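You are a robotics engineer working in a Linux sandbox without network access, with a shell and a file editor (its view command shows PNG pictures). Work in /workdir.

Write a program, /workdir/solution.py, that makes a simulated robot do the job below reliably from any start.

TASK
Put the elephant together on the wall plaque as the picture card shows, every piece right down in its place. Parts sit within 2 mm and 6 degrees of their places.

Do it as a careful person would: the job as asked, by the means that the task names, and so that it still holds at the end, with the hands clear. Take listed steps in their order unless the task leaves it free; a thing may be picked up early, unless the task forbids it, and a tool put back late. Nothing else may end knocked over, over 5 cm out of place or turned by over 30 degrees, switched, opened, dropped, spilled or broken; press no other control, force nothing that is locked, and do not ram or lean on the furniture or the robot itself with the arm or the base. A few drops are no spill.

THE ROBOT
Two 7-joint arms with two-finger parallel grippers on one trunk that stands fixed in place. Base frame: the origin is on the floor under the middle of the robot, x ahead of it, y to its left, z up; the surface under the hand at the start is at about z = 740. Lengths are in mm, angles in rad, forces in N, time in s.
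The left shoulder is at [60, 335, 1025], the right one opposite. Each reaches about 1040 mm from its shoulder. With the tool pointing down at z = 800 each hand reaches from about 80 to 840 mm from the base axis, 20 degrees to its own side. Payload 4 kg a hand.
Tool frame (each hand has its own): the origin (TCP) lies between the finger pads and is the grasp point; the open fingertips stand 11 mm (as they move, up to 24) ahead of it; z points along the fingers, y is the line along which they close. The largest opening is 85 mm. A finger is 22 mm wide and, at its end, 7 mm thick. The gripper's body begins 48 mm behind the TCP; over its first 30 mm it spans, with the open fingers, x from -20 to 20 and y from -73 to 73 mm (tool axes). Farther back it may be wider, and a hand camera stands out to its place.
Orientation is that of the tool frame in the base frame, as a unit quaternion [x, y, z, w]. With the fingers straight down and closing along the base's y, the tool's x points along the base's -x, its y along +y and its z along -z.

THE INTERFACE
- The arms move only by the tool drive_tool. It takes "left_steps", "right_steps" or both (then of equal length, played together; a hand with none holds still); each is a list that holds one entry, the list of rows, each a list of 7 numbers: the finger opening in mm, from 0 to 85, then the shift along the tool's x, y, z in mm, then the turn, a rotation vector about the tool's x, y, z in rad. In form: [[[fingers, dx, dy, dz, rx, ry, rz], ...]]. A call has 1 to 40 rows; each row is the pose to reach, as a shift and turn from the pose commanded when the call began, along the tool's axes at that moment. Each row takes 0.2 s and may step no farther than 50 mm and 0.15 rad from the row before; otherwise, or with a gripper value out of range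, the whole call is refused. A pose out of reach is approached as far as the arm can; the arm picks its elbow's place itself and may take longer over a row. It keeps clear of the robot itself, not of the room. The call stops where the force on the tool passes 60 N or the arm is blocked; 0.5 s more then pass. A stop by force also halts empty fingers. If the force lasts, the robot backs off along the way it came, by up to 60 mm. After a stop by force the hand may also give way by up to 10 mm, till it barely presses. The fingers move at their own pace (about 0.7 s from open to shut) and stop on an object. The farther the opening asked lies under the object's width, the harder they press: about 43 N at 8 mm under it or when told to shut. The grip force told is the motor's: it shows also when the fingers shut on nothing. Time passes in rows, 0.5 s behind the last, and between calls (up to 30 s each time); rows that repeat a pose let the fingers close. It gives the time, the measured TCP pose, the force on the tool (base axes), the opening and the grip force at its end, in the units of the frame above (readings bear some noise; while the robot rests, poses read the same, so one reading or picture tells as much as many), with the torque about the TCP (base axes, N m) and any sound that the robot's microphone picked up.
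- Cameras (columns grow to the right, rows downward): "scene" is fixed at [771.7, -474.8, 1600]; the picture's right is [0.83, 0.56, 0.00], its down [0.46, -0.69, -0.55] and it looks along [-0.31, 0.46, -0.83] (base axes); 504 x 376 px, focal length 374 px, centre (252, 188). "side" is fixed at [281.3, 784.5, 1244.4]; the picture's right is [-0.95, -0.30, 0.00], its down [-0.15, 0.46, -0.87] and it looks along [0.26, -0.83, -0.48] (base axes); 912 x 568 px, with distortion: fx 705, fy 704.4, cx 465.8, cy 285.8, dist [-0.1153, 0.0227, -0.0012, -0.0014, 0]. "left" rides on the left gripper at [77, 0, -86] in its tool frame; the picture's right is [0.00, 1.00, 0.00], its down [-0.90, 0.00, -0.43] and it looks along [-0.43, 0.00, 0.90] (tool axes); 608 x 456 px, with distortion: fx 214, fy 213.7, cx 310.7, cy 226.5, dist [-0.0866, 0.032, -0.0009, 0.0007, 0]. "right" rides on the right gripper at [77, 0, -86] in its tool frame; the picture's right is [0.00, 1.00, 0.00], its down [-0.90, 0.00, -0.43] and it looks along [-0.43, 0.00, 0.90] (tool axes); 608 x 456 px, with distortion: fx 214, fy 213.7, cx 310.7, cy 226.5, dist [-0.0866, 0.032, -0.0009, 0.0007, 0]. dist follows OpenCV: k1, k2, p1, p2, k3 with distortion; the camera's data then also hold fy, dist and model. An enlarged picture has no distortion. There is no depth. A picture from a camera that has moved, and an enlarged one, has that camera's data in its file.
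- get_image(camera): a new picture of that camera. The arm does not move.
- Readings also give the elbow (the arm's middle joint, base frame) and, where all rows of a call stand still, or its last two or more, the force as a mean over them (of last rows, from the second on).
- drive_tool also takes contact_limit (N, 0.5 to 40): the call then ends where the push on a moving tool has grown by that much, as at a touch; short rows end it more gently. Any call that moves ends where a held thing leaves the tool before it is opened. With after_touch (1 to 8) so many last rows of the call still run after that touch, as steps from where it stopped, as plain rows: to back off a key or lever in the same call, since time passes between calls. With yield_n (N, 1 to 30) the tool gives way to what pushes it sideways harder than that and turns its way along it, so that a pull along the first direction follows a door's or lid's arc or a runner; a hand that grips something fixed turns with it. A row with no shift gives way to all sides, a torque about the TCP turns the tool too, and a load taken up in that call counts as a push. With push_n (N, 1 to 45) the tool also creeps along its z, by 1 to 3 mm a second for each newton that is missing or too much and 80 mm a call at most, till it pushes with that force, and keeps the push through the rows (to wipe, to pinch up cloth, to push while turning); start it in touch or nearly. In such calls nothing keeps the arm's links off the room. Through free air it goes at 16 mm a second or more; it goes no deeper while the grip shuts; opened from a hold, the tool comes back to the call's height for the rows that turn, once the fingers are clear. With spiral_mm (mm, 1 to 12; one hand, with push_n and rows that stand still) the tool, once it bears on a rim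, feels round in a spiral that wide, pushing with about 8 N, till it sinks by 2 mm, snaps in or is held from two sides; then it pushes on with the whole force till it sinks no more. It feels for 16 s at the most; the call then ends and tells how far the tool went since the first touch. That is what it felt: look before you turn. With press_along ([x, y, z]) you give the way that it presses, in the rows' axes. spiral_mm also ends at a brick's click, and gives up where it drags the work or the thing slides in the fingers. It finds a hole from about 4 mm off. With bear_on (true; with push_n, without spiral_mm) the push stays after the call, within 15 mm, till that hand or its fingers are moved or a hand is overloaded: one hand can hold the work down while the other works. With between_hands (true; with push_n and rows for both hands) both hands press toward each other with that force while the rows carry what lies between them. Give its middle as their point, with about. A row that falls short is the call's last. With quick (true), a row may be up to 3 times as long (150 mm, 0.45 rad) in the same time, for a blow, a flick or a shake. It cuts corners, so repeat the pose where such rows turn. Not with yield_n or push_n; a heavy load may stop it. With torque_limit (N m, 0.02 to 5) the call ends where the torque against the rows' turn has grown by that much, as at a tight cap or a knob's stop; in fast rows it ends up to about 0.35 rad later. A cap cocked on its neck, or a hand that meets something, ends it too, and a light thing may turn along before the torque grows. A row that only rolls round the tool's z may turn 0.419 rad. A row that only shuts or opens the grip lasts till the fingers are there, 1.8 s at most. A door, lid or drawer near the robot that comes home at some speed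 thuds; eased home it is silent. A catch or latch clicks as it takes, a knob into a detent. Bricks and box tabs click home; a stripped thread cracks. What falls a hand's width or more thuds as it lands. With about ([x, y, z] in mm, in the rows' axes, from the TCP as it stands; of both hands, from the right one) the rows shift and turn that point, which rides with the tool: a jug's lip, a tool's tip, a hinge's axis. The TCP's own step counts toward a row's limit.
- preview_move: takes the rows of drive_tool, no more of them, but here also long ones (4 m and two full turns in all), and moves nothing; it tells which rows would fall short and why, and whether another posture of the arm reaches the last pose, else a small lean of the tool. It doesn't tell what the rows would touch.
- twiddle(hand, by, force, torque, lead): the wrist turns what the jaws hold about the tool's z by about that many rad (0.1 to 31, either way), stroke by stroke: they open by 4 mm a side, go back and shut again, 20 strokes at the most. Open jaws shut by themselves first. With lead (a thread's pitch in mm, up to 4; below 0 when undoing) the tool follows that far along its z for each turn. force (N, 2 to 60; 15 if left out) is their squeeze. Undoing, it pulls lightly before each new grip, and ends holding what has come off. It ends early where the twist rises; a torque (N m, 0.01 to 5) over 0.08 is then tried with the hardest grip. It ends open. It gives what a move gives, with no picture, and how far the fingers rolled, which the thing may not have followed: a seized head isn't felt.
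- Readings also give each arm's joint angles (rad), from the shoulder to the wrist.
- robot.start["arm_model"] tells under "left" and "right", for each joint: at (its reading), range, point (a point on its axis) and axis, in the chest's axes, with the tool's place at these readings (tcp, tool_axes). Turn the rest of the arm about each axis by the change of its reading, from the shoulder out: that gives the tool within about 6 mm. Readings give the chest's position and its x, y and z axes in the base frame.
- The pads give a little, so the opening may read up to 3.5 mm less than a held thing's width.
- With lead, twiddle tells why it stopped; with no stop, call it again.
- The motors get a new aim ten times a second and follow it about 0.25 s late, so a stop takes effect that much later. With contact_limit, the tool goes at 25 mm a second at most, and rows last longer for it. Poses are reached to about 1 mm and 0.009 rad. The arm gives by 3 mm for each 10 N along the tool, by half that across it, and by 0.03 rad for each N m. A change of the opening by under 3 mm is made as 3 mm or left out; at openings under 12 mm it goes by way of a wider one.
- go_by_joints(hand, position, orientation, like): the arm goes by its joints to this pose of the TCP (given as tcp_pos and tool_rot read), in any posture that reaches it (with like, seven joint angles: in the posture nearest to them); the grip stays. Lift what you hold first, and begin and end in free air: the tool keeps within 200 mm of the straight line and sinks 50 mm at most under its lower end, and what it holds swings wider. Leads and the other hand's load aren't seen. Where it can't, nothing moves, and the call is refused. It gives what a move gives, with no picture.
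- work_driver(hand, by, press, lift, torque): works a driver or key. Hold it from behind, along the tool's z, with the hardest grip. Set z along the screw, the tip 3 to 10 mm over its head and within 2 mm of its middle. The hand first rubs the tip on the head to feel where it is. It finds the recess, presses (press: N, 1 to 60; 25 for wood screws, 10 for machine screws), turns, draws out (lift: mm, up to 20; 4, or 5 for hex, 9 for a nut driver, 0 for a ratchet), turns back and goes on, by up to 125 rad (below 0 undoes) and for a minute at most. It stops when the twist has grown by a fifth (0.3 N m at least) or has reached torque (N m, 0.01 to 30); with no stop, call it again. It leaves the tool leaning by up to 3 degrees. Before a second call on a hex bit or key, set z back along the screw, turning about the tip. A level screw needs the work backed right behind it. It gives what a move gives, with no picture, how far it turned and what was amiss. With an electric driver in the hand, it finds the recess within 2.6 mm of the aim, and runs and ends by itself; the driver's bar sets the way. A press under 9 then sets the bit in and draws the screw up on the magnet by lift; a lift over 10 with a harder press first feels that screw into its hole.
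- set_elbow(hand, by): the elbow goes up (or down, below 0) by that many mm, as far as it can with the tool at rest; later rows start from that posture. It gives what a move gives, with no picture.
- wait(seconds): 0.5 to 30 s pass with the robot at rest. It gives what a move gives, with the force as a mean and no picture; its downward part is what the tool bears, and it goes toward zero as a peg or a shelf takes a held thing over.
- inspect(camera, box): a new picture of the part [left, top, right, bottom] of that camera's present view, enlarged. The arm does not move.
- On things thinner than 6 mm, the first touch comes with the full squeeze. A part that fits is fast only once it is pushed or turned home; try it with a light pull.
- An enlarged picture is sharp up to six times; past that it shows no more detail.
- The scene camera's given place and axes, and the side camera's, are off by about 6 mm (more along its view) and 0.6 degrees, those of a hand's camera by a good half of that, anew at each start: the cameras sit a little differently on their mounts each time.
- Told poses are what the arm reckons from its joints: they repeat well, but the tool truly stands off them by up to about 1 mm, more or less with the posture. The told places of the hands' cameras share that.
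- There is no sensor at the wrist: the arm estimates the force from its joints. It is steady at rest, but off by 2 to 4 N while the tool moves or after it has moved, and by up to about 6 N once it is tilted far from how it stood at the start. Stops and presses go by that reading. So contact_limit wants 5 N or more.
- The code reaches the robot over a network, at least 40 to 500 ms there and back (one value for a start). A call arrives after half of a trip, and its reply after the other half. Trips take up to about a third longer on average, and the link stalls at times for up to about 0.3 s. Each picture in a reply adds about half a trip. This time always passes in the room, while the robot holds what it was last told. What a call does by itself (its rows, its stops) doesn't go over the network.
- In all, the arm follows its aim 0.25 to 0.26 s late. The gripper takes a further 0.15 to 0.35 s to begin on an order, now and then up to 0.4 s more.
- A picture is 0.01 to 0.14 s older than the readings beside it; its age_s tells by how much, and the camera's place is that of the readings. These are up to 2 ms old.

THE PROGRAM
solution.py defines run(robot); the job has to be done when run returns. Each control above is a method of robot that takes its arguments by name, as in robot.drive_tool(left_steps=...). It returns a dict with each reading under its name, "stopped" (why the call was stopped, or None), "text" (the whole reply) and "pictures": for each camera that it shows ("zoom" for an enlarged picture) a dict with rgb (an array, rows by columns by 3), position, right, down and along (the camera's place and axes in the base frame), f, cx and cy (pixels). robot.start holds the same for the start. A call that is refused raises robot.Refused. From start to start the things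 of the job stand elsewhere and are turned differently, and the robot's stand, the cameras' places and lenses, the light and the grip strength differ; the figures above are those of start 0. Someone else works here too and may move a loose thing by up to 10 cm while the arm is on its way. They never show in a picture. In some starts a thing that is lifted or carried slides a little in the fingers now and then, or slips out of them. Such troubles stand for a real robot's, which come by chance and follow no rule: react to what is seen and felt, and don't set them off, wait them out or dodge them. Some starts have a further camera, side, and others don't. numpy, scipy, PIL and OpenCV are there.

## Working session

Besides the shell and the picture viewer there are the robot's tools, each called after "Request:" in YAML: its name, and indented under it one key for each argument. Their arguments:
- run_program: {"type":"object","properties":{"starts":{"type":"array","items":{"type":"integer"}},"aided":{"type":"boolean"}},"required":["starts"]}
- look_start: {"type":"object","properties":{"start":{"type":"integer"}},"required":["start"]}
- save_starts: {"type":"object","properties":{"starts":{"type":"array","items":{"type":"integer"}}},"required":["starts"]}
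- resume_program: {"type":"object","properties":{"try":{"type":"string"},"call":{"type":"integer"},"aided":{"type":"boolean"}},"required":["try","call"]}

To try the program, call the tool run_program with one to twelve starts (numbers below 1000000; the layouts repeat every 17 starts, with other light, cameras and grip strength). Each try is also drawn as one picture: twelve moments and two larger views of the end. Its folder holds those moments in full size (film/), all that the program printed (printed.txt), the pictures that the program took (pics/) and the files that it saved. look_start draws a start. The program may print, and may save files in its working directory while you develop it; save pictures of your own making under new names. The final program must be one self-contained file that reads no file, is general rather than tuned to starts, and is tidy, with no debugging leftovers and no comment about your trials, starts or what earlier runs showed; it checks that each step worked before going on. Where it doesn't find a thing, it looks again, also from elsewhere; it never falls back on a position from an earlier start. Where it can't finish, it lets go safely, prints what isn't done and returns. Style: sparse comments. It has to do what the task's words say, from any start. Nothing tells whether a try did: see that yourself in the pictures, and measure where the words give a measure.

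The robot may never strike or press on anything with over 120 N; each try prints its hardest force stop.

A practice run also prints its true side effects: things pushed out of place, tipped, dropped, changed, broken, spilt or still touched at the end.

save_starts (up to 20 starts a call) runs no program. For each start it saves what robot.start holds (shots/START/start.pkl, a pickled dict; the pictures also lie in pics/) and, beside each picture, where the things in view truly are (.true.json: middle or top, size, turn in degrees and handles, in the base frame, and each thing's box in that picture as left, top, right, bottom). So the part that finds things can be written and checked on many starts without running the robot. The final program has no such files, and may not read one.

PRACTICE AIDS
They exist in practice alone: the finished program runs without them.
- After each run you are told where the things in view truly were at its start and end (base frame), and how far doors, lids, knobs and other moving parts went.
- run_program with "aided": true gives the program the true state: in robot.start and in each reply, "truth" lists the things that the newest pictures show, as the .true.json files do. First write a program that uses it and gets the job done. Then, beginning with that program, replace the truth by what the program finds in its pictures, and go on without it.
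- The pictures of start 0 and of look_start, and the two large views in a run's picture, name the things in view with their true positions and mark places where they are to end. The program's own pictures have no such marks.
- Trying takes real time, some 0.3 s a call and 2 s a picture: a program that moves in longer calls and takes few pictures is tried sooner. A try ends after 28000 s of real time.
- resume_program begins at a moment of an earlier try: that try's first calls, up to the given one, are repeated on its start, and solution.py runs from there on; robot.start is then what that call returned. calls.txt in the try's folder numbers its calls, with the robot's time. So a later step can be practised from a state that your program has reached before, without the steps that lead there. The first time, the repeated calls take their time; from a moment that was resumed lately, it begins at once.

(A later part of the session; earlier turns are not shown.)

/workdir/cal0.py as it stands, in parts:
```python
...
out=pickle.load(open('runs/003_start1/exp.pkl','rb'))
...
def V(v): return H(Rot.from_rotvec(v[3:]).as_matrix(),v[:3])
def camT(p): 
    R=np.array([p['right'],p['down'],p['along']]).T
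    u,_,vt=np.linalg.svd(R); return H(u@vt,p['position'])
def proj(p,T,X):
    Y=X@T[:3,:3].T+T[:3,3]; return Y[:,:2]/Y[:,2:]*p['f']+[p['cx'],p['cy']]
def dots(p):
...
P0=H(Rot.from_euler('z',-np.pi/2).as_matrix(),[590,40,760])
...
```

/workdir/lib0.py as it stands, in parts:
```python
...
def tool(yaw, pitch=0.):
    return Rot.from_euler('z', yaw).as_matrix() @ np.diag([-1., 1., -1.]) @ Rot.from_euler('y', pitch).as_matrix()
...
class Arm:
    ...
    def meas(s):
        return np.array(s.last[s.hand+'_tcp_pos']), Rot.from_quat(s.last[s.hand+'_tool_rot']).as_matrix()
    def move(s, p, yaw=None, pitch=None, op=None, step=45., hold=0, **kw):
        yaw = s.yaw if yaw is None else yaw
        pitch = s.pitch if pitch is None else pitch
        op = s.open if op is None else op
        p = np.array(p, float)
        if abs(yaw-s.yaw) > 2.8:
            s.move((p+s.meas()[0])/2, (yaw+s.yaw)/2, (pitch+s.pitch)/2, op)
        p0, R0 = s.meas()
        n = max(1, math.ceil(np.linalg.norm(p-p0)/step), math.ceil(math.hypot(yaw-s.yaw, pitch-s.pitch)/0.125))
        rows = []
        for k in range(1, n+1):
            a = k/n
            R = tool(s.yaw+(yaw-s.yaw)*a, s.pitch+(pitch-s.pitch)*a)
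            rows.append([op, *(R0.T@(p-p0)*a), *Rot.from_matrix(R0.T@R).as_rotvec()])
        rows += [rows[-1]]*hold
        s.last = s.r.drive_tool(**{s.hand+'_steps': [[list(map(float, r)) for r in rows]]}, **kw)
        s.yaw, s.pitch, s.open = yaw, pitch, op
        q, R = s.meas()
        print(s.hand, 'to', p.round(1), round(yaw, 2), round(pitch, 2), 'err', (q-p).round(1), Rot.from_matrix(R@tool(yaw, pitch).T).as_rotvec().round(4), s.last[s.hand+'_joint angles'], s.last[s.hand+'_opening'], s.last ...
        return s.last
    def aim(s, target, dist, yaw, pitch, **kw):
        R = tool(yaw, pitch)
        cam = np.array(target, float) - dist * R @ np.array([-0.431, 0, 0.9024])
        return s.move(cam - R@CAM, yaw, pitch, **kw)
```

```bash
cd /workdir; cat > cal2.py <<'EOF'
exec(open('cal0.py').read().split('G=np.array')[0])
G=np.array([[x,y,0] for y in(-78,78) for x in np.linspace(-113,113,29)],float)
MOUNT={'left':np.r_[3,0,5,0,0,0],'right':np.r_[-5.3,-2.1,-1,np.radians([-.12,.09,.35])]}
D={i:dots(o[2]['pictures']['zoom']) for i,o in enumerate(out)}
PL={'left':P0,'right':P0}
for hand,sets in(('left',[([1,2,6,7],6),(list(range(8)),0),(list(range(14)),0)]),('right',[(list(range(18,26)),0)])):
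  for ids,RNG in sets:
    obs=[]
    for i in ids:
        p=out[i][2]['pictures']['zoom']; d=D[i]; C=camT(p)
        q=proj(p,np.linalg.inv(C@V(MOUNT[hand]))@PL[hand],G)
        best=max(((np.exp(-(np.linalg.norm(q[:,None]+[a,b]-d[None],axis=2).min(1)/4)**2).sum(),a,b) for a in range(-RNG,RNG+1) for b in range(-RNG,RNG+1)))
        DD=np.linalg.norm(q[:,None]+best[1:]-d[None],axis=2); ok=DD.min(1)<4*p['f']/360
        obs.append((p,C,G[ok],d[DD.argmin(1)][ok]))
    def res(v):
        r=[]
        for k,(p,C,X,u) in enumerate(obs):
            e=v[12+6*k:18+6*k]
            r.append((proj(p,np.linalg.inv(C@V(v[:6])@V(e))@P0@V(v[6:12]),X)-.5-u).ravel()/0.1)
            r.append(e/[.15,.15,.15,.0004,.0004,.0004])
        return np.concatenate(r+[v[:6]/[4,4,4,.006,.006,.006]])
    s=least_squares(res,np.r_[MOUNT[hand],np.zeros(6+6*len(obs))],x_scale='jac',loss='soft_l1')
    MOUNT[hand]=s.x[:6]; PL[hand]=P0@V(s.x[6:12])
    print(hand,[len(o[2]) for o in obs],np.sqrt(np.mean(s.fun**2)),s.x[:3],np.degrees(s.x[3:6]),s.x[6:9],np.degrees(s.x[9:12]))
  print(s.x[12:].reshape(-1,6)*[1,1,1,1000,1000,1000])
  for k,i in enumerate(ids):
    out[i][2]['Tp']=np.linalg.inv(obs[k][1]@V(s.x[:6])@V(s.x[12+6*k:18+6*k]))@PL[hand]
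for o in out:
    o[2]['Tb']=np.linalg.inv(camT(o[2]['pictures']['zoom'])@V(MOUNT[o[1]]))
pickle.dump((out,MOUNT,PL),open('cal2.pkl','wb'))
def ortho(p,T,box,z=0,k=10):
    xs=np.arange(box[0]*k,box[2]*k)/k+.5/k; ys=np.arange(box[3]*k,box[1]*k,-1)/k-.5/k
    X,Y=np.meshgrid(xs,ys); q=(proj(p,T,np.c_[X.ravel(),Y.ravel(),np.full(X.size,z)])-.5).astype(np.float32).reshape(*X.shape,2)
    return cv2.remap(p['rgb'],q[...,0],q[...,1],cv2.INTER_CUBIC),q
acc=0;w=0
for i in range(8,14):
    r=out[i][2]; im,q=ortho(r['pictures']['zoom'],r['Tp'],[-130,-95,130,95],k=7)
    wt=np.exp(-((q[...,0]-304)**2+(q[...,1]-220)**2)/70**2).astype(np.float64)*(q[...,0]>2)*(q[...,0]<604)*(q[...,1]>2)*(q[...,1]<450)
    acc=acc+im*wt[...,None]; w=w+wt
cv2.imwrite('v/plaque.png',(acc/(w[...,None]+1e-30))[:,:,::-1].astype(np.uint8))
EOF
python3 cal2.py
```

```text
left [55, 57, 54, 57] 0.5296540934019542 [1.987 0.819 0.165] [-0.21  -0.148 -0.07 ] [0.79  0.154 6.314] [ 0.023 -0.021  0.128]
left [53, 55, 57, 53, 50, 50, 54, 57] 0.5299811775591612 [ 1.991 -1.256  4.402] [-0.216 -0.153 -0.048] [0.758 0.13  1.543] [ 0.015 -0.021  0.099]
left [53, 55, 57, 53, 50, 50, 54, 57, 14, 14, 15, 17, 13, 15] 0.49521799054061216 [ 2.052 -1.172  4.272] [-0.216 -0.179  0.008] [0.774 0.113 1.758] [ 0.015 -0.02   0.037]
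[[-0.057 -0.019 -0.151 -0.273  0.12   0.029]
 [-0.042  0.048 -0.135 -0.172 -0.133 -0.07 ]
 [ 0.148  0.063  0.139  0.13   0.201  0.306]
 [-0.031 -0.02  -0.03   0.126 -0.054  0.067]
 [ 0.039  0.04  -0.101 -0.401  0.038 -0.122]
 [ 0.05  -0.039 -0.123  0.302  0.347 -0.067]
 [ 0.107 -0.004 -0.08   0.013 -0.09  -0.037]
 [-0.047 -0.044  0.085  0.197 -0.269  0.131]
 [ 0.09   0.008 -0.031 -0.017  0.108  0.071]
 [-0.257  0.133  0.036 -0.143 -0.176 -0.057]
 [ 0.22  -0.091  0.138  0.124  0.132 -0.099]
 [-0.168 -0.142  0.078  0.099 -0.127 -0.108]
 [-0.027  0.109  0.055 -0.098 -0.028  0.023]
 [-0.041 -0.037  0.105  0.009 -0.036 -0.01 ]]
right [45, 53, 57, 50, 53, 49, 51, 45] 0.5429991089882363 [-5.283 -2.133 -1.067] [-0.125  0.074  0.386] [0.261 0.377 0.462] [ 0.068 -0.024  0.095]
[[-0.014 -0.043 -0.086 -0.364  0.091 -0.234]
 [-0.015  0.017  0.085  0.129  0.107  0.06 ]
 [ 0.019 -0.05   0.067 -0.001 -0.06  -0.326]
 [ 0.02   0.084  0.015 -0.042 -0.293 -0.354]
 [-0.172 -0.052 -0.138 -0.079  0.004  0.339]
 [ 0.178 -0.005  0.024  0.175  0.178 -0.01 ]
 [-0.115  0.056 -0.079  0.157 -0.096  0.31 ]
 [ 0.087 -0.002  0.08  -0.049  0.036  0.21 ]]
```

View /workdir/v/plaque.png

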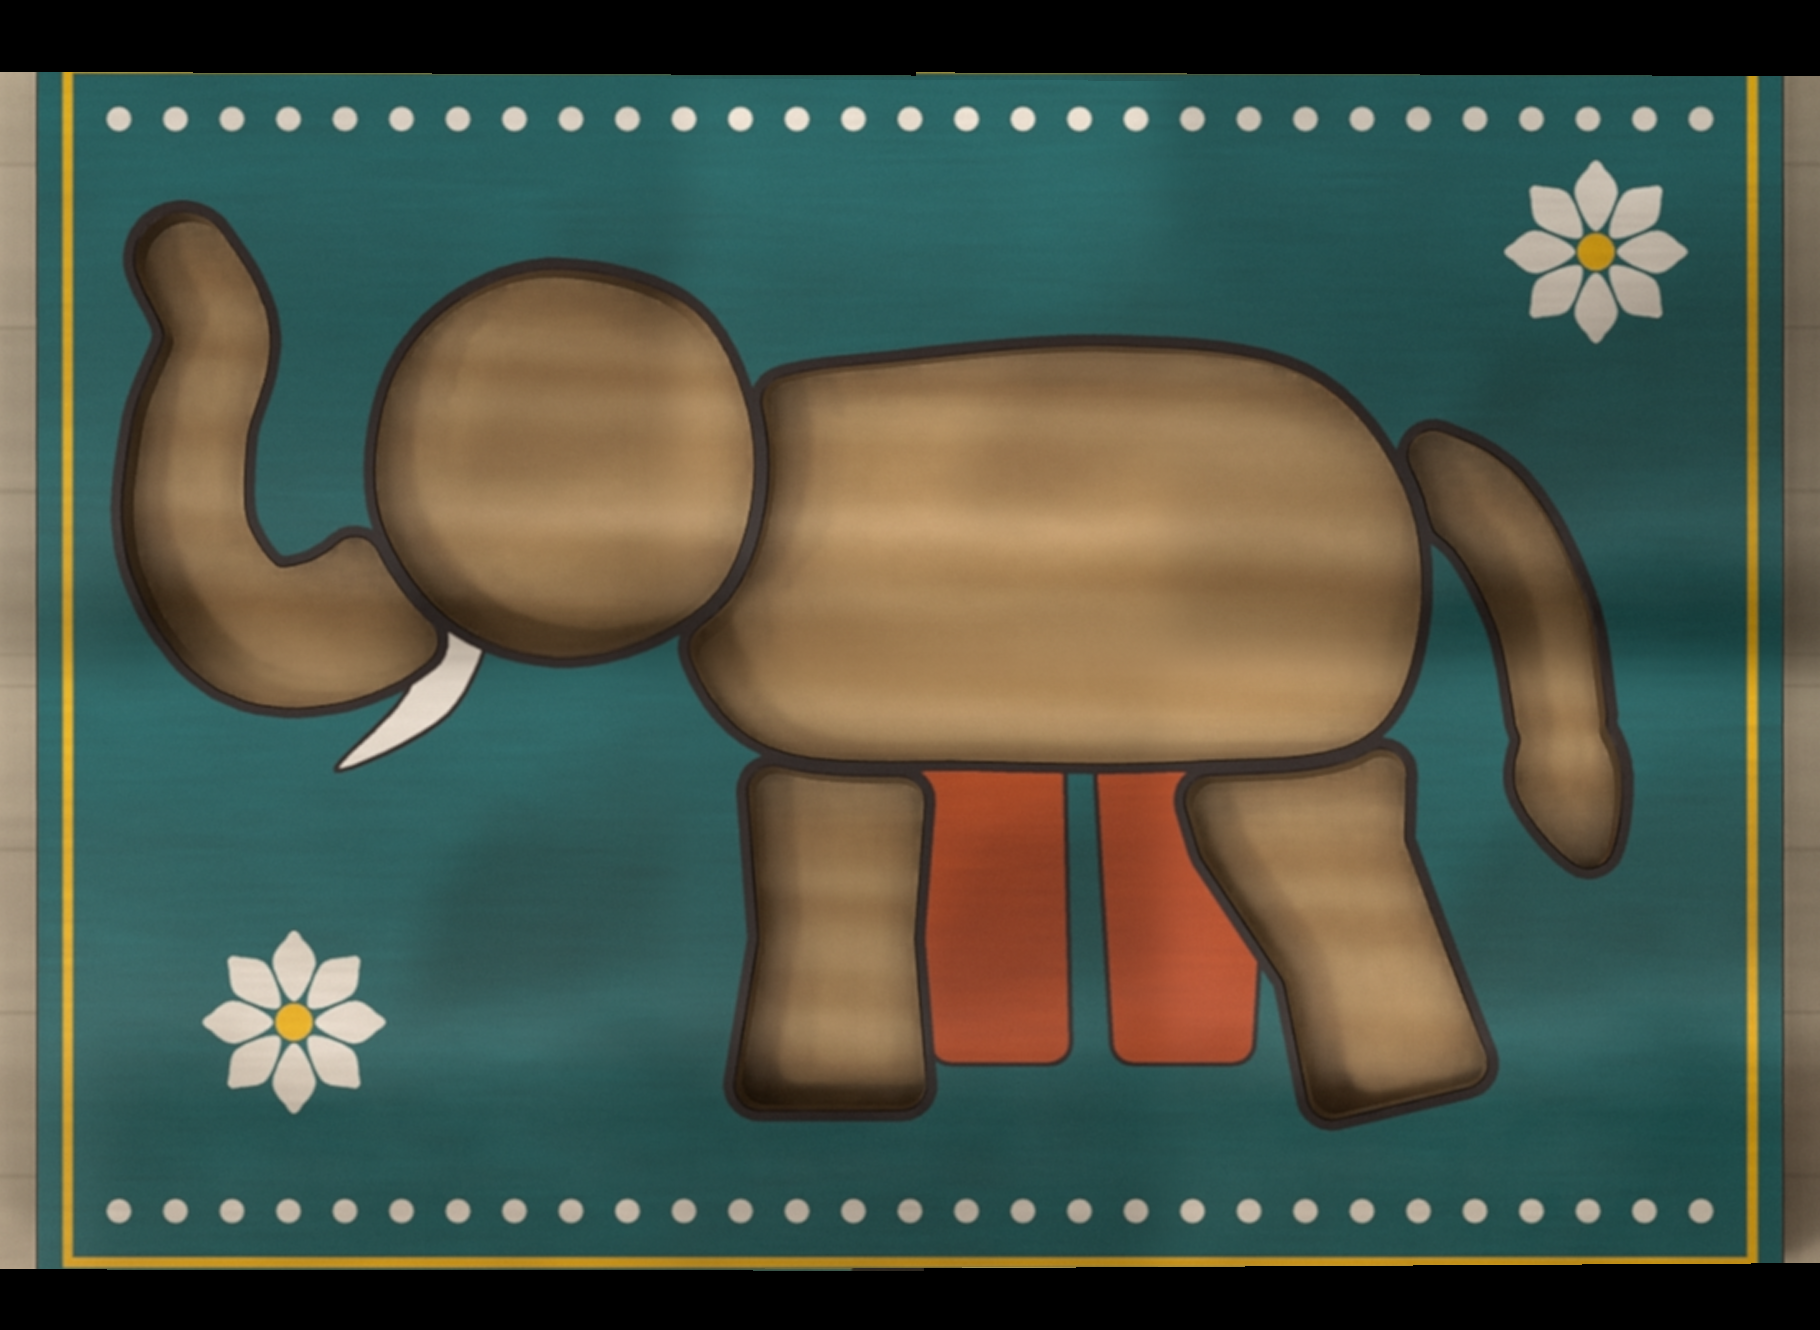

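```bash
cd /workdir; cat > exp3.py <<'EOF'
def run(robot):
    T = {t['name']: t for t in robot.start['truth']}
    L, Rr = Arm(robot, 'left'), Arm(robot, 'right')
    out = []
    def shot(a, tag, box=None):
        r = robot.get_image(camera=a.hand) if box is None else robot.inspect(camera=a.hand, box=box)
        out.append((tag, a.hand, r, a.last))
    def zoom(k, cy=226):
        return [int(311-304/k), int(cy-228/k), int(311+304/k), int(cy+228/k)]
    pl = np.array(T['wall plaque']['centre']); pl[2] = 760
    Rr.move([400, -330, 1000])
    for a, sg in ((L, 1), (Rr, -1)):
        for yaw, pitch, d, dy in [(0.8, 0, 240, 0), (1.6, 0.5, 240, 0), (3.14, -0.3, 230, 40), (3.14, 0.6, 240, -40), (4.7, 0.5, 240, 0)]:
            R = tool(sg*yaw, pitch)
            a.aim(pl + R[:, 0]*[1, 1, 0]*-25 + [0, dy, 0], d, sg*yaw, pitch, hold=2)
            shot(a, 'plaque', zoom(1.7, 190))
        if a is L:
            a.aim(pl + [-30, 0, 0], 170, math.pi, -0.33, hold=2)
            shot(a, 'pocket', zoom(3, 214))
            shot(a, 'pocket', zoom(6, 226))
            names = ['body piece', 'front leg piece', 'tail piece', 'ear piece']
        else:
            names = ['head piece', 'trunk piece', 'hind leg piece', 'saddle cloth piece', 'mirror boss']
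        for n in names:
            c = np.array(T[n]['centre']); c[2] = 758
            far = c[0] > 700
            for yaw, pitch in ([(0.7, -0.33), (1.7, -0.1), (3.14, 0.25), (4.6, -0.1)] if far else [(0.7, -0.33), (2.0, -0.25), (3.5, -0.1), (5.0, -0.33)]):
                a.aim(c, 175, sg*yaw, pitch, hold=2)
                shot(a, n, zoom({'body piece': 3.5, 'mirror boss': 6, 'ear piece': 6}.get(n, 5), 222))
        a.move([400, sg*200, 900], sg*1.5, 0)
        for op in (85, 58, 30, 12, 0):
            a.move([400, sg*200, 775], op=op, hold=6)
            if a is L: shot(a, 'fingers%d' % op, [111, 130, 511, 430])
            r = a.move([400, sg*200, 745], contact_limit=6, step=3)
            r = robot.wait(seconds=0.5); a.last = r
            print('touch', op, r[a.hand+'_tcp_pos'], r[a.hand+'_ft_force'], r[a.hand+'_opening'])
            a.move([400, sg*200, 775])
        a.move([400, sg*330, 1000], op=85)
    pickle.dump(out, open('exp.pkl', 'wb'))
EOF
cat lib0.py exp3.py > solution.py
```

```text
(no output)
```

Request:
run_program:
  starts: [1]
  aided: true

```text
start 1: the program crashed; ended at 88 s after 42 calls; force stops 0; side effects: none; picture: runs/004_start1/film.png
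truly, at the start (base frame, mm): body piece middle [489.0, 318.0, 762.0], turned 108.0 degrees; head piece middle [523.0, -143.0, 762.0], turned 11.0 degrees; trunk piece middle [499.0, -290.0, 756.0], turned -80.0 degrees; front leg piece middle [610.0, 336.0, 756.0], turned -10.0 degrees; hind leg piece middle [658.0, -164.0, 756.0], turned -148.0 degrees; tail piece middle [667.0, 259.0, 756.0], turned -2.0 degrees; ear piece middle [744.0, 300.0, 753.0], turned -171.0 degrees; saddle cloth piece middle [621.0, -284.0, 753.0], turned -34.0 degrees; mirror boss middle [728.0, -195.0, 757.0], turned -54.0 degrees; wall plaque middle [590.0, 40.0, 754.0], turned -90.0 degrees; cream project board middle [640.0, 40.0, 744.0], turned -90.0 degrees
truly, at the end (base frame, mm): body piece middle [489.0, 318.0, 762.0], turned 108.0 degrees; head piece middle [523.0, -143.0, 762.0], turned 11.0 degrees; trunk piece middle [499.0, -290.0, 756.0], turned -80.0 degrees; front leg piece middle [610.0, 336.0, 756.0], turned -10.0 degrees; hind leg piece middle [658.0, -164.0, 756.0], turned -148.0 degrees; tail piece middle [667.0, 259.0, 756.0], turned -2.0 degrees; ear piece middle [744.0, 300.0, 753.0], turned -171.0 degrees; saddle cloth piece middle [621.0, -284.0, 753.0], turned -34.0 degrees; mirror boss middle [728.0, -195.0, 757.0], turned -54.0 degrees; cream project board middle [640.0, 40.0, 744.0], turned -90.0 degrees; wall plaque middle [590.0, 40.0, 754.0], turned -90.0 degrees; picture card middle [922.0, 34.0, 873.0], turned -91.0 degrees
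 0.25, 1.162, 0.895] 85.3 [-0.6, 2.0, 1.7] None []
left to [615.3 338.  829.7] 3.5 -0.1 err [ 0.4 -0.3 -0.4] [-0.0009  0.0056  0.0061] [0.086, 0.86, 0.234, 1.267, -0.225, 1.14, -0.18] 85.3 [1.0, 0.7, -0.3] None []
left to [603.8 356.9 826.5] 5.0 -0.33 err [-0.2 -0.   0.3] [ 0.0036 -0.0042 -0.005 ] [0.01, 0.792, 0.419, 1.534, -0.759, 1.009, -1.094] 85.3 [1.1, 2.1, 1.3] None []
left to [627.  300.9 826.7] 2.85 -0.33 err [0.8 0.6 0.5] [-0.0051  0.0037  0.0016] [0.126, 1.077, 0.127, 0.834, -0.04, 1.56, 0.251] 85.3 [0.0, 1.5, 0.3] None []
left to [650.3 244.9 826.5] 0.7 -0.33 err [-0.8 -0.2 -0.7] [ 0.0037 -0.0042 -0.0045] [0.169, 0.794, -0.195, 1.499, 0.625, 0.768, 1.714] 85.3 [-0.9, 1.2, 1.9] None []
left to [673.8 244.2 828.1] 2.0 -0.25 err [ 0.3 -0.1  0.3] [-0.0021  0.0012  0.0033] [0.232, 1.063, 0.0, 0.836, 0.197, 1.405, 0.857] 85.3 [1.3, 1.2, 1.9] None []
left to [672.3 261.  829.7] 3.5 -0.1 err [0.  0.4 0.2] [-0.0008  0.0035 -0.0002] [0.157, 0.993, 0.178, 0.962, -0.197, 1.293, -0.349] 85.3 [1.3, 0.4, 0.7] None []
left to [660.8 279.9 826.5] 5.0 -0.33 err [-0.  -0.  -0.3] [ 0.0063 -0.005   0.0054] [0.108, 0.866, 0.353, 1.351, -0.709, 1.016, -1.34] 85.3 [1.4, 1.9, -0.2] None []
left to [694.1 282.9 826.4] 2.85 -0.33 err [-4.8  0.1 -1.4] [-0.0017 -0.0051  0.1151] [0.106, 1.422, 1.15, 0.023, -1.115, 2.032, 0.101] 85.3 [0.5, 0.9, 2.7] None ['left hand out of reach, approached as far as the arm can: row 18 (row 18: joint 4, 6 at its end (1 is at the shoulder); short by 4.0 mm and 0.122 rad)']
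Traceback (most recent call last):
  File "solution.py", line 66, in run
    a.aim(c, 175, sg*yaw, pitch, hold=2)
    ~~~~~^^^^^^^^^^^^^^^^^^^^^^^^^^^^^^^
  File "solution.py", line 38, in aim
    return s.move(cam - R@CAM, yaw, pitch, **kw)
           ~~~~~~^^^^^^^^^^^^^^^^^^^^^^^^^^^^^^^
  File "solution.py", line 30, in move
    s.last = s.r.drive_tool(**{s.hand+'_steps': [[list(map(float, r)) for r in rows]]}, **kw)
             ~~~~~~~~~~~~~~^^^^^^^^^^^^^^^^^^^^^^^^^^^^^^^^^^^^^^^^^^^^^^^^^^^^^^^^^^^^^^^^^^
Refused: row 1 steps farther than a row can; nothing moved
```

```bash
cd /workdir; python3 - <<'EOF'
s=open('lib0.py').read()
a=s.index('    def move('); b=s.index('    def aim(')
new='''    def split(s, R):
        ax = np.cross([0, 0, -1.], R[:, 2]); n = np.linalg.norm(ax)
        lean = ax/max(n, 1e-9)*math.atan2(n, -R[2, 2])
        x = Rot.from_rotvec(-lean).apply(R[:, 0])
        return lean, math.atan2(-x[1], -x[0])
    def move(s, p, yaw=None, pitch=None, op=None, step=45., hold=0, **kw):
        yaw = s.yaw if yaw is None else yaw
        pitch = s.pitch if pitch is None else pitch
        op = s.open if op is None else op
        p = np.array(p, float)
        p0, R0 = s.meas()
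        l0, y0 = s.split(R0); y0 += round((s.yaw-y0)/2/math.pi)*2*math.pi
        l1, _ = s.split(tool(yaw, pitch))
        n = max(1, math.ceil(np.linalg.norm(p-p0)/step), math.ceil(math.hypot(yaw-y0, np.linalg.norm(l1-l0))/0.12))
        P = [(p0+(p-p0)*k/n, Rot.from_rotvec(l0+(l1-l0)*k/n).as_matrix()@tool(y0+(yaw-y0)*k/n)) for k in range(1, n+1)]+[(p, tool(yaw, pitch))]*hold
        for i in range(0, len(P), 24):
            p0, R0 = s.meas()
            rows = [[op, *(R0.T@(q-p0)), *Rot.from_matrix(R0.T@R).as_rotvec()] for q, R in P[i:i+24]]
            s.last = s.r.drive_tool(**{s.hand+'_steps': [[list(map(float, r)) for r in rows]]}, **kw)
            if s.last['stopped'] or 'out of reach' in s.last['text']: break
        s.yaw, s.pitch, s.open = yaw, pitch, op
        q, R = s.meas()
        print(s.hand, 'to', p.round(1), round(yaw, 2), round(pitch, 2), 'err', (q-p).round(1), Rot.from_matrix(R@tool(yaw, pitch).T).as_rotvec().round(4), s.last[s.hand+'_joint angles'], s.last[s.hand+'_opening'], s.last[s.hand+'_ft_force'], s.last['stopped'], [l for l in s.last['text'].split('\\n') if 'reach' in l])
        return s.last
'''
open('lib0.py','w').write(s[:a]+new+s[b:])
s=open('exp3.py').read()
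s=s.replace("""            for yaw, pitch in ([(0.7, -0.33), (1.7, -0.1), (3.14, 0.25), (4.6, -0.1)] if far else [(0.7, -0.33), (2.0, -0.25), (3.5, -0.1), (5.0, -0.33)]):
""","""            views = [(0.7, -0.33), (1.7, -0.1), (3.14, 0.25), (4.6, -0.1)] if far else [(0.7, -0.33), (2.0, -0.25), (3.5, -0.1), (5.0, -0.33)]
            for yaw, pitch in views[::1 if names.index(n) % 2 == 0 else -1]:
""").replace("a.move([400, sg*200, 900], sg*1.5, 0)","a.move([560, sg*250, 900], sg*1.5, 0.2); a.move([400, sg*200, 900], sg*1.5, 0)")
open('exp3.py','w').write(s)
EOF
cat lib0.py exp3.py > solution.py
```

```text
(no output)
```

Request:
run_program:
  starts: [1]
  aided: true

```text
start 1: the program ran to its end; ended at 249 s after 149 calls; force stops 0; side effects: none; picture: runs/005_start1/film.png
truly, at the start (base frame, mm): body piece middle [489.0, 318.0, 762.0], turned 108.0 degrees; head piece middle [523.0, -143.0, 762.0], turned 11.0 degrees; trunk piece middle [499.0, -290.0, 756.0], turned -80.0 degrees; front leg piece middle [610.0, 336.0, 756.0], turned -10.0 degrees; hind leg piece middle [658.0, -164.0, 756.0], turned -148.0 degrees; tail piece middle [667.0, 259.0, 756.0], turned -2.0 degrees; ear piece middle [744.0, 300.0, 753.0], turned -171.0 degrees; saddle cloth piece middle [621.0, -284.0, 753.0], turned -34.0 degrees; mirror boss middle [728.0, -195.0, 757.0], turned -54.0 degrees; wall plaque middle [590.0, 40.0, 754.0], turned -90.0 degrees; cream project board middle [640.0, 40.0, 744.0], turned -90.0 degrees
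truly, at the end (base frame, mm): body piece middle [489.0, 318.0, 762.0], turned 108.0 degrees; head piece middle [523.0, -143.0, 762.0], turned 11.0 degrees; trunk piece middle [499.0, -290.0, 756.0], turned -80.0 degrees; front leg piece middle [610.0, 336.0, 756.0], turned -10.0 degrees; hind leg piece middle [658.0, -164.0, 756.0], turned -148.0 degrees; tail piece middle [667.0, 259.0, 756.0], turned -2.0 degrees; ear piece middle [744.0, 300.0, 753.0], turned -171.0 degrees; saddle cloth piece middle [621.0, -284.0, 753.0], turned -34.0 degrees; mirror boss middle [728.0, -195.0, 757.0], turned -54.0 degrees; wall plaque middle [590.0, 40.0, 754.0], turned -90.0 degrees
e tool got []
touch 58 [400.4, -200.3, 759.5] [-1.6, -0.6, 0.4] 58.5
right to [ 400. -200.  775.] -1.5 0 err [ 0.1 -0.1  0.6] [ 0.0013  0.0043 -0.0029] [0.068, 0.648, -0.403, 2.11, 0.522, 0.485, 0.771] 58.5 [0.0, -0.8, -0.8] None []
right to [ 400. -200.  775.] -1.5 0 err [ 0.   0.1 -0.8] [ 0.0057  0.0002 -0.0029] [0.072, 0.646, -0.396, 2.119, 0.529, 0.468, 0.766] 30.4 [-0.2, -1.0, 0.2] None []
right to [ 400. -200.  745.] -1.5 0 err [-0.1  0.4 18.7] [ 0.0057  0.0002 -0.0029] [0.091, 0.67, -0.37, 2.124, 0.548, 0.436, 0.749] 30.4 [-0.4, 0.4, 1.3] stopped in row 6 (right hand): the force on the tool changed by as much as was asked; the commanded pose now lies on the row's line, as far along as the tool got []
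touch 30 [399.9, -199.8, 763.7] [-0.5, 0.0, 1.0] 30.4
right to [ 400. -200.  775.] -1.5 0 err [0.2 0.5 0.5] [-0.0043  0.0013  0.0055] [0.084, 0.646, -0.393, 2.114, 0.532, 0.482, 0.763] 30.4 [-1.1, -0.3, -1.0] None []
right to [ 400. -200.  775.] -1.5 0 err [-0.8 -0.1 -0.2] [-0.0027 -0.0029 -0.0015] [0.086, 0.642, -0.389, 2.121, 0.532, 0.471, 0.756] 12.0 [-0.9, -0.5, -0.9] None []
right to [ 400. -200.  745.] -1.5 0 err [-0.6  0.2 19.5] [-0.0027 -0.0029 -0.0015] [0.103, 0.667, -0.365, 2.124, 0.552, 0.442, 0.738] 12.5 [-1.1, -1.3, 0.8] stopped in row 5 (right hand): the force on the tool changed by as much as was asked; the commanded pose now lies on the row's line, as far along as the tool got []
touch 12 [399.5, -199.9, 764.6] [-1.1, -1.2, 0.1] 12.5
right to [ 400. -200.  775.] -1.5 0 err [0.2 0.  0.1] [ 0.0057  0.0002 -0.0015] [0.07, 0.646, -0.4, 2.117, 0.529, 0.471, 0.768] 12.5 [-2.2, -0.5, -0.6] None []
right to [ 400. -200.  775.] -1.5 0 err [ 0.   0.1 -0.1] [-0.0058  0.0026 -0.0015] [0.082, 0.646, -0.393, 2.112, 0.531, 0.483, 0.759] 0.0 [-1.9, 0.4, -0.7] None []
right to [ 400. -200.  745.] -1.5 0 err [-0.7 -0.4 19. ] [-0.0058  0.0026 -0.0015] [0.101, 0.67, -0.367, 2.121, 0.55, 0.449, 0.742] 0.0 [-0.6, 0.4, 1.6] stopped in row 5 (right hand): the force on the tool changed by as much as was asked; the commanded pose now lies on the row's line, as far along as the tool got []
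touch 0 [399.6, -200.4, 764.0] [-0.3, 0.5, 0.9] 0.0
right to [ 400. -200.  775.] -1.5 0 err [ 0.3 -0.3  0.3] [ 0.0058 -0.0026  0.007 ] [0.068, 0.644, -0.4, 2.121, 0.534, 0.468, 0.771] 0.0 [-1.0, 0.5, -0.1] None []
right to [ 400. -330. 1000.] -1.5 0 err [-0.5  0.3  0.6] [ 0.0028  0.0001 -0.0058] [-0.585, 0.183, -0.677, 1.857, 0.122, 1.145, 1.501] 85.3 [-1.4, -0.4, -0.5] None []
```

```bash
cd /workdir; grep -E "^touch|reach" runs/005_start1/printed.txt | cut -c1-300; cat > sheet.py <<'EOF'
import cv2,numpy as np
def sheet(l,name,c=3,size=(608,456)):
    l=[cv2.resize(np.ascontiguousarray(i[:,:,::-1]),size,interpolation=cv2.INTER_AREA) for i in l]
    while len(l)%c: l.append(l[0]*0)
    cv2.imwrite(name,np.vstack([np.hstack(l[r*c:r*c+c]) for r in range(len(l)//c)]))
EOF
python3 -c "
import pickle
from sheet import *
out=pickle.load(open('runs/005_start1/exp.pkl','rb'))
print([ (i,o[0]) for i,o in enumerate(out)])
ims=[o[2]['pictures']['zoom']['rgb'] for o in out]
sheet([ims[i] for i in [5,6,7,8,11,12,15,19,21]],'v/a.png')
sheet([ims[i] for i in [33,36,37,41,45,46,49,50,24]],'v/b.png')
sheet([ims[i] for i in range(23,28)],'v/c.png')
"
```

```text
touch 85 [401.1, 199.8, 750.8] [0.7, 1.0, 1.5] 85.3
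touch 58 [400.6, 199.7, 759.2] [-0.4, 0.8, 2.8] 58.5
touch 30 [400.1, 200.4, 763.5] [1.2, 1.9, 1.1] 30.4
touch 12 [400.5, 199.1, 764.4] [-0.1, 1.5, 1.8] 12.5
touch 0 [399.7, 200.1, 763.9] [0.8, 1.8, 1.2] 0.0
right to [623.2  80.1 869.6] -3.14 -0.3 err [ -8.2 -21.    2.9] [ 0.1885 -0.0853  0.2893] [0.511, 1.358, -0.304, 0.04, 0.082, 1.887, -0.26] 85.3 [0.1, -1.2, -1.2] None ['right hand out of reach, approached as far as the arm can: row 12 (row 12: joint 4 at its end (1 is at the shoulder); short by 8.0
right to [589.2 101.3 887.3] -4.7 0.5 err [-12.6 -19.3  -1.4] [0.0732 0.0205 0.2726] [0.845, 1.349, 0.45, 0.045, -0.061, 1.96, -1.998] 85.3 [-1.0, -0.8, -0.1] None ['right hand out of reach, approached as far as the arm can: row 13 (row 13: joint 4 at its end (1 is at the shoulder); short by 6.0 mm 
touch 85 [400.5, -199.7, 751.1] [-1.0, -1.0, 0.9] 85.3
touch 58 [400.4, -200.3, 759.5] [-1.6, -0.6, 0.4] 58.5
touch 30 [399.9, -199.8, 763.7] [-0.5, 0.0, 1.0] 30.4
touch 12 [399.5, -199.9, 764.6] [-1.1, -1.2, 0.1] 12.5
touch 0 [399.6, -200.4, 764.0] [-0.3, 0.5, 0.9] 0.0
[(0, 'plaque'), (1, 'plaque'), (2, 'plaque'), (3, 'plaque'), (4, 'plaque'), (5, 'pocket'), (6, 'pocket'), (7, 'body piece'), (8, 'body piece'), (9, 'body piece'), (10, 'body piece'), (11, 'front leg piece'), (12, 'front leg piece'), (13, 'front leg piece'), (14, 'front leg piece'), (15, 'tail piece'), (16, 'tail piece'), (17, 'tail piece'), (18, 'tail piece'), (19, 'ear piece'), (20, 'ear piece'), (21, 'ear piece'), (22, 'ear piece'), (23, 'fingers85'), (24, 'fingers58'), (25, 'fingers30'), (26, 'fingers12'), (27, 'fingers0'), (28, 'plaque'), (29, 'plaque'), (30, 'plaque'), (31, 'plaque'), (32, 'plaque'), (33, 'head piece'), (34, 'head piece'), (35, 'head piece'), (36, 'head piece'), (37, 'trunk piece'), (38, 'trunk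 piece'), (39, 'trunk piece'), (40, 'trunk piece'), (41, 'hind leg piece'), (42, 'hind leg piece'), (43, 'hind leg piece'), (44, 'hind leg piece'), (45, 'saddle cloth piece'), (46, 'saddle cloth piece'), (47, 'saddle cloth piece'), (48, 'saddle cloth piece'), (49, 'mirror boss'), (50, 'mirror boss'), (51, 'mirror boss'), (52, 'mirror boss')]
```

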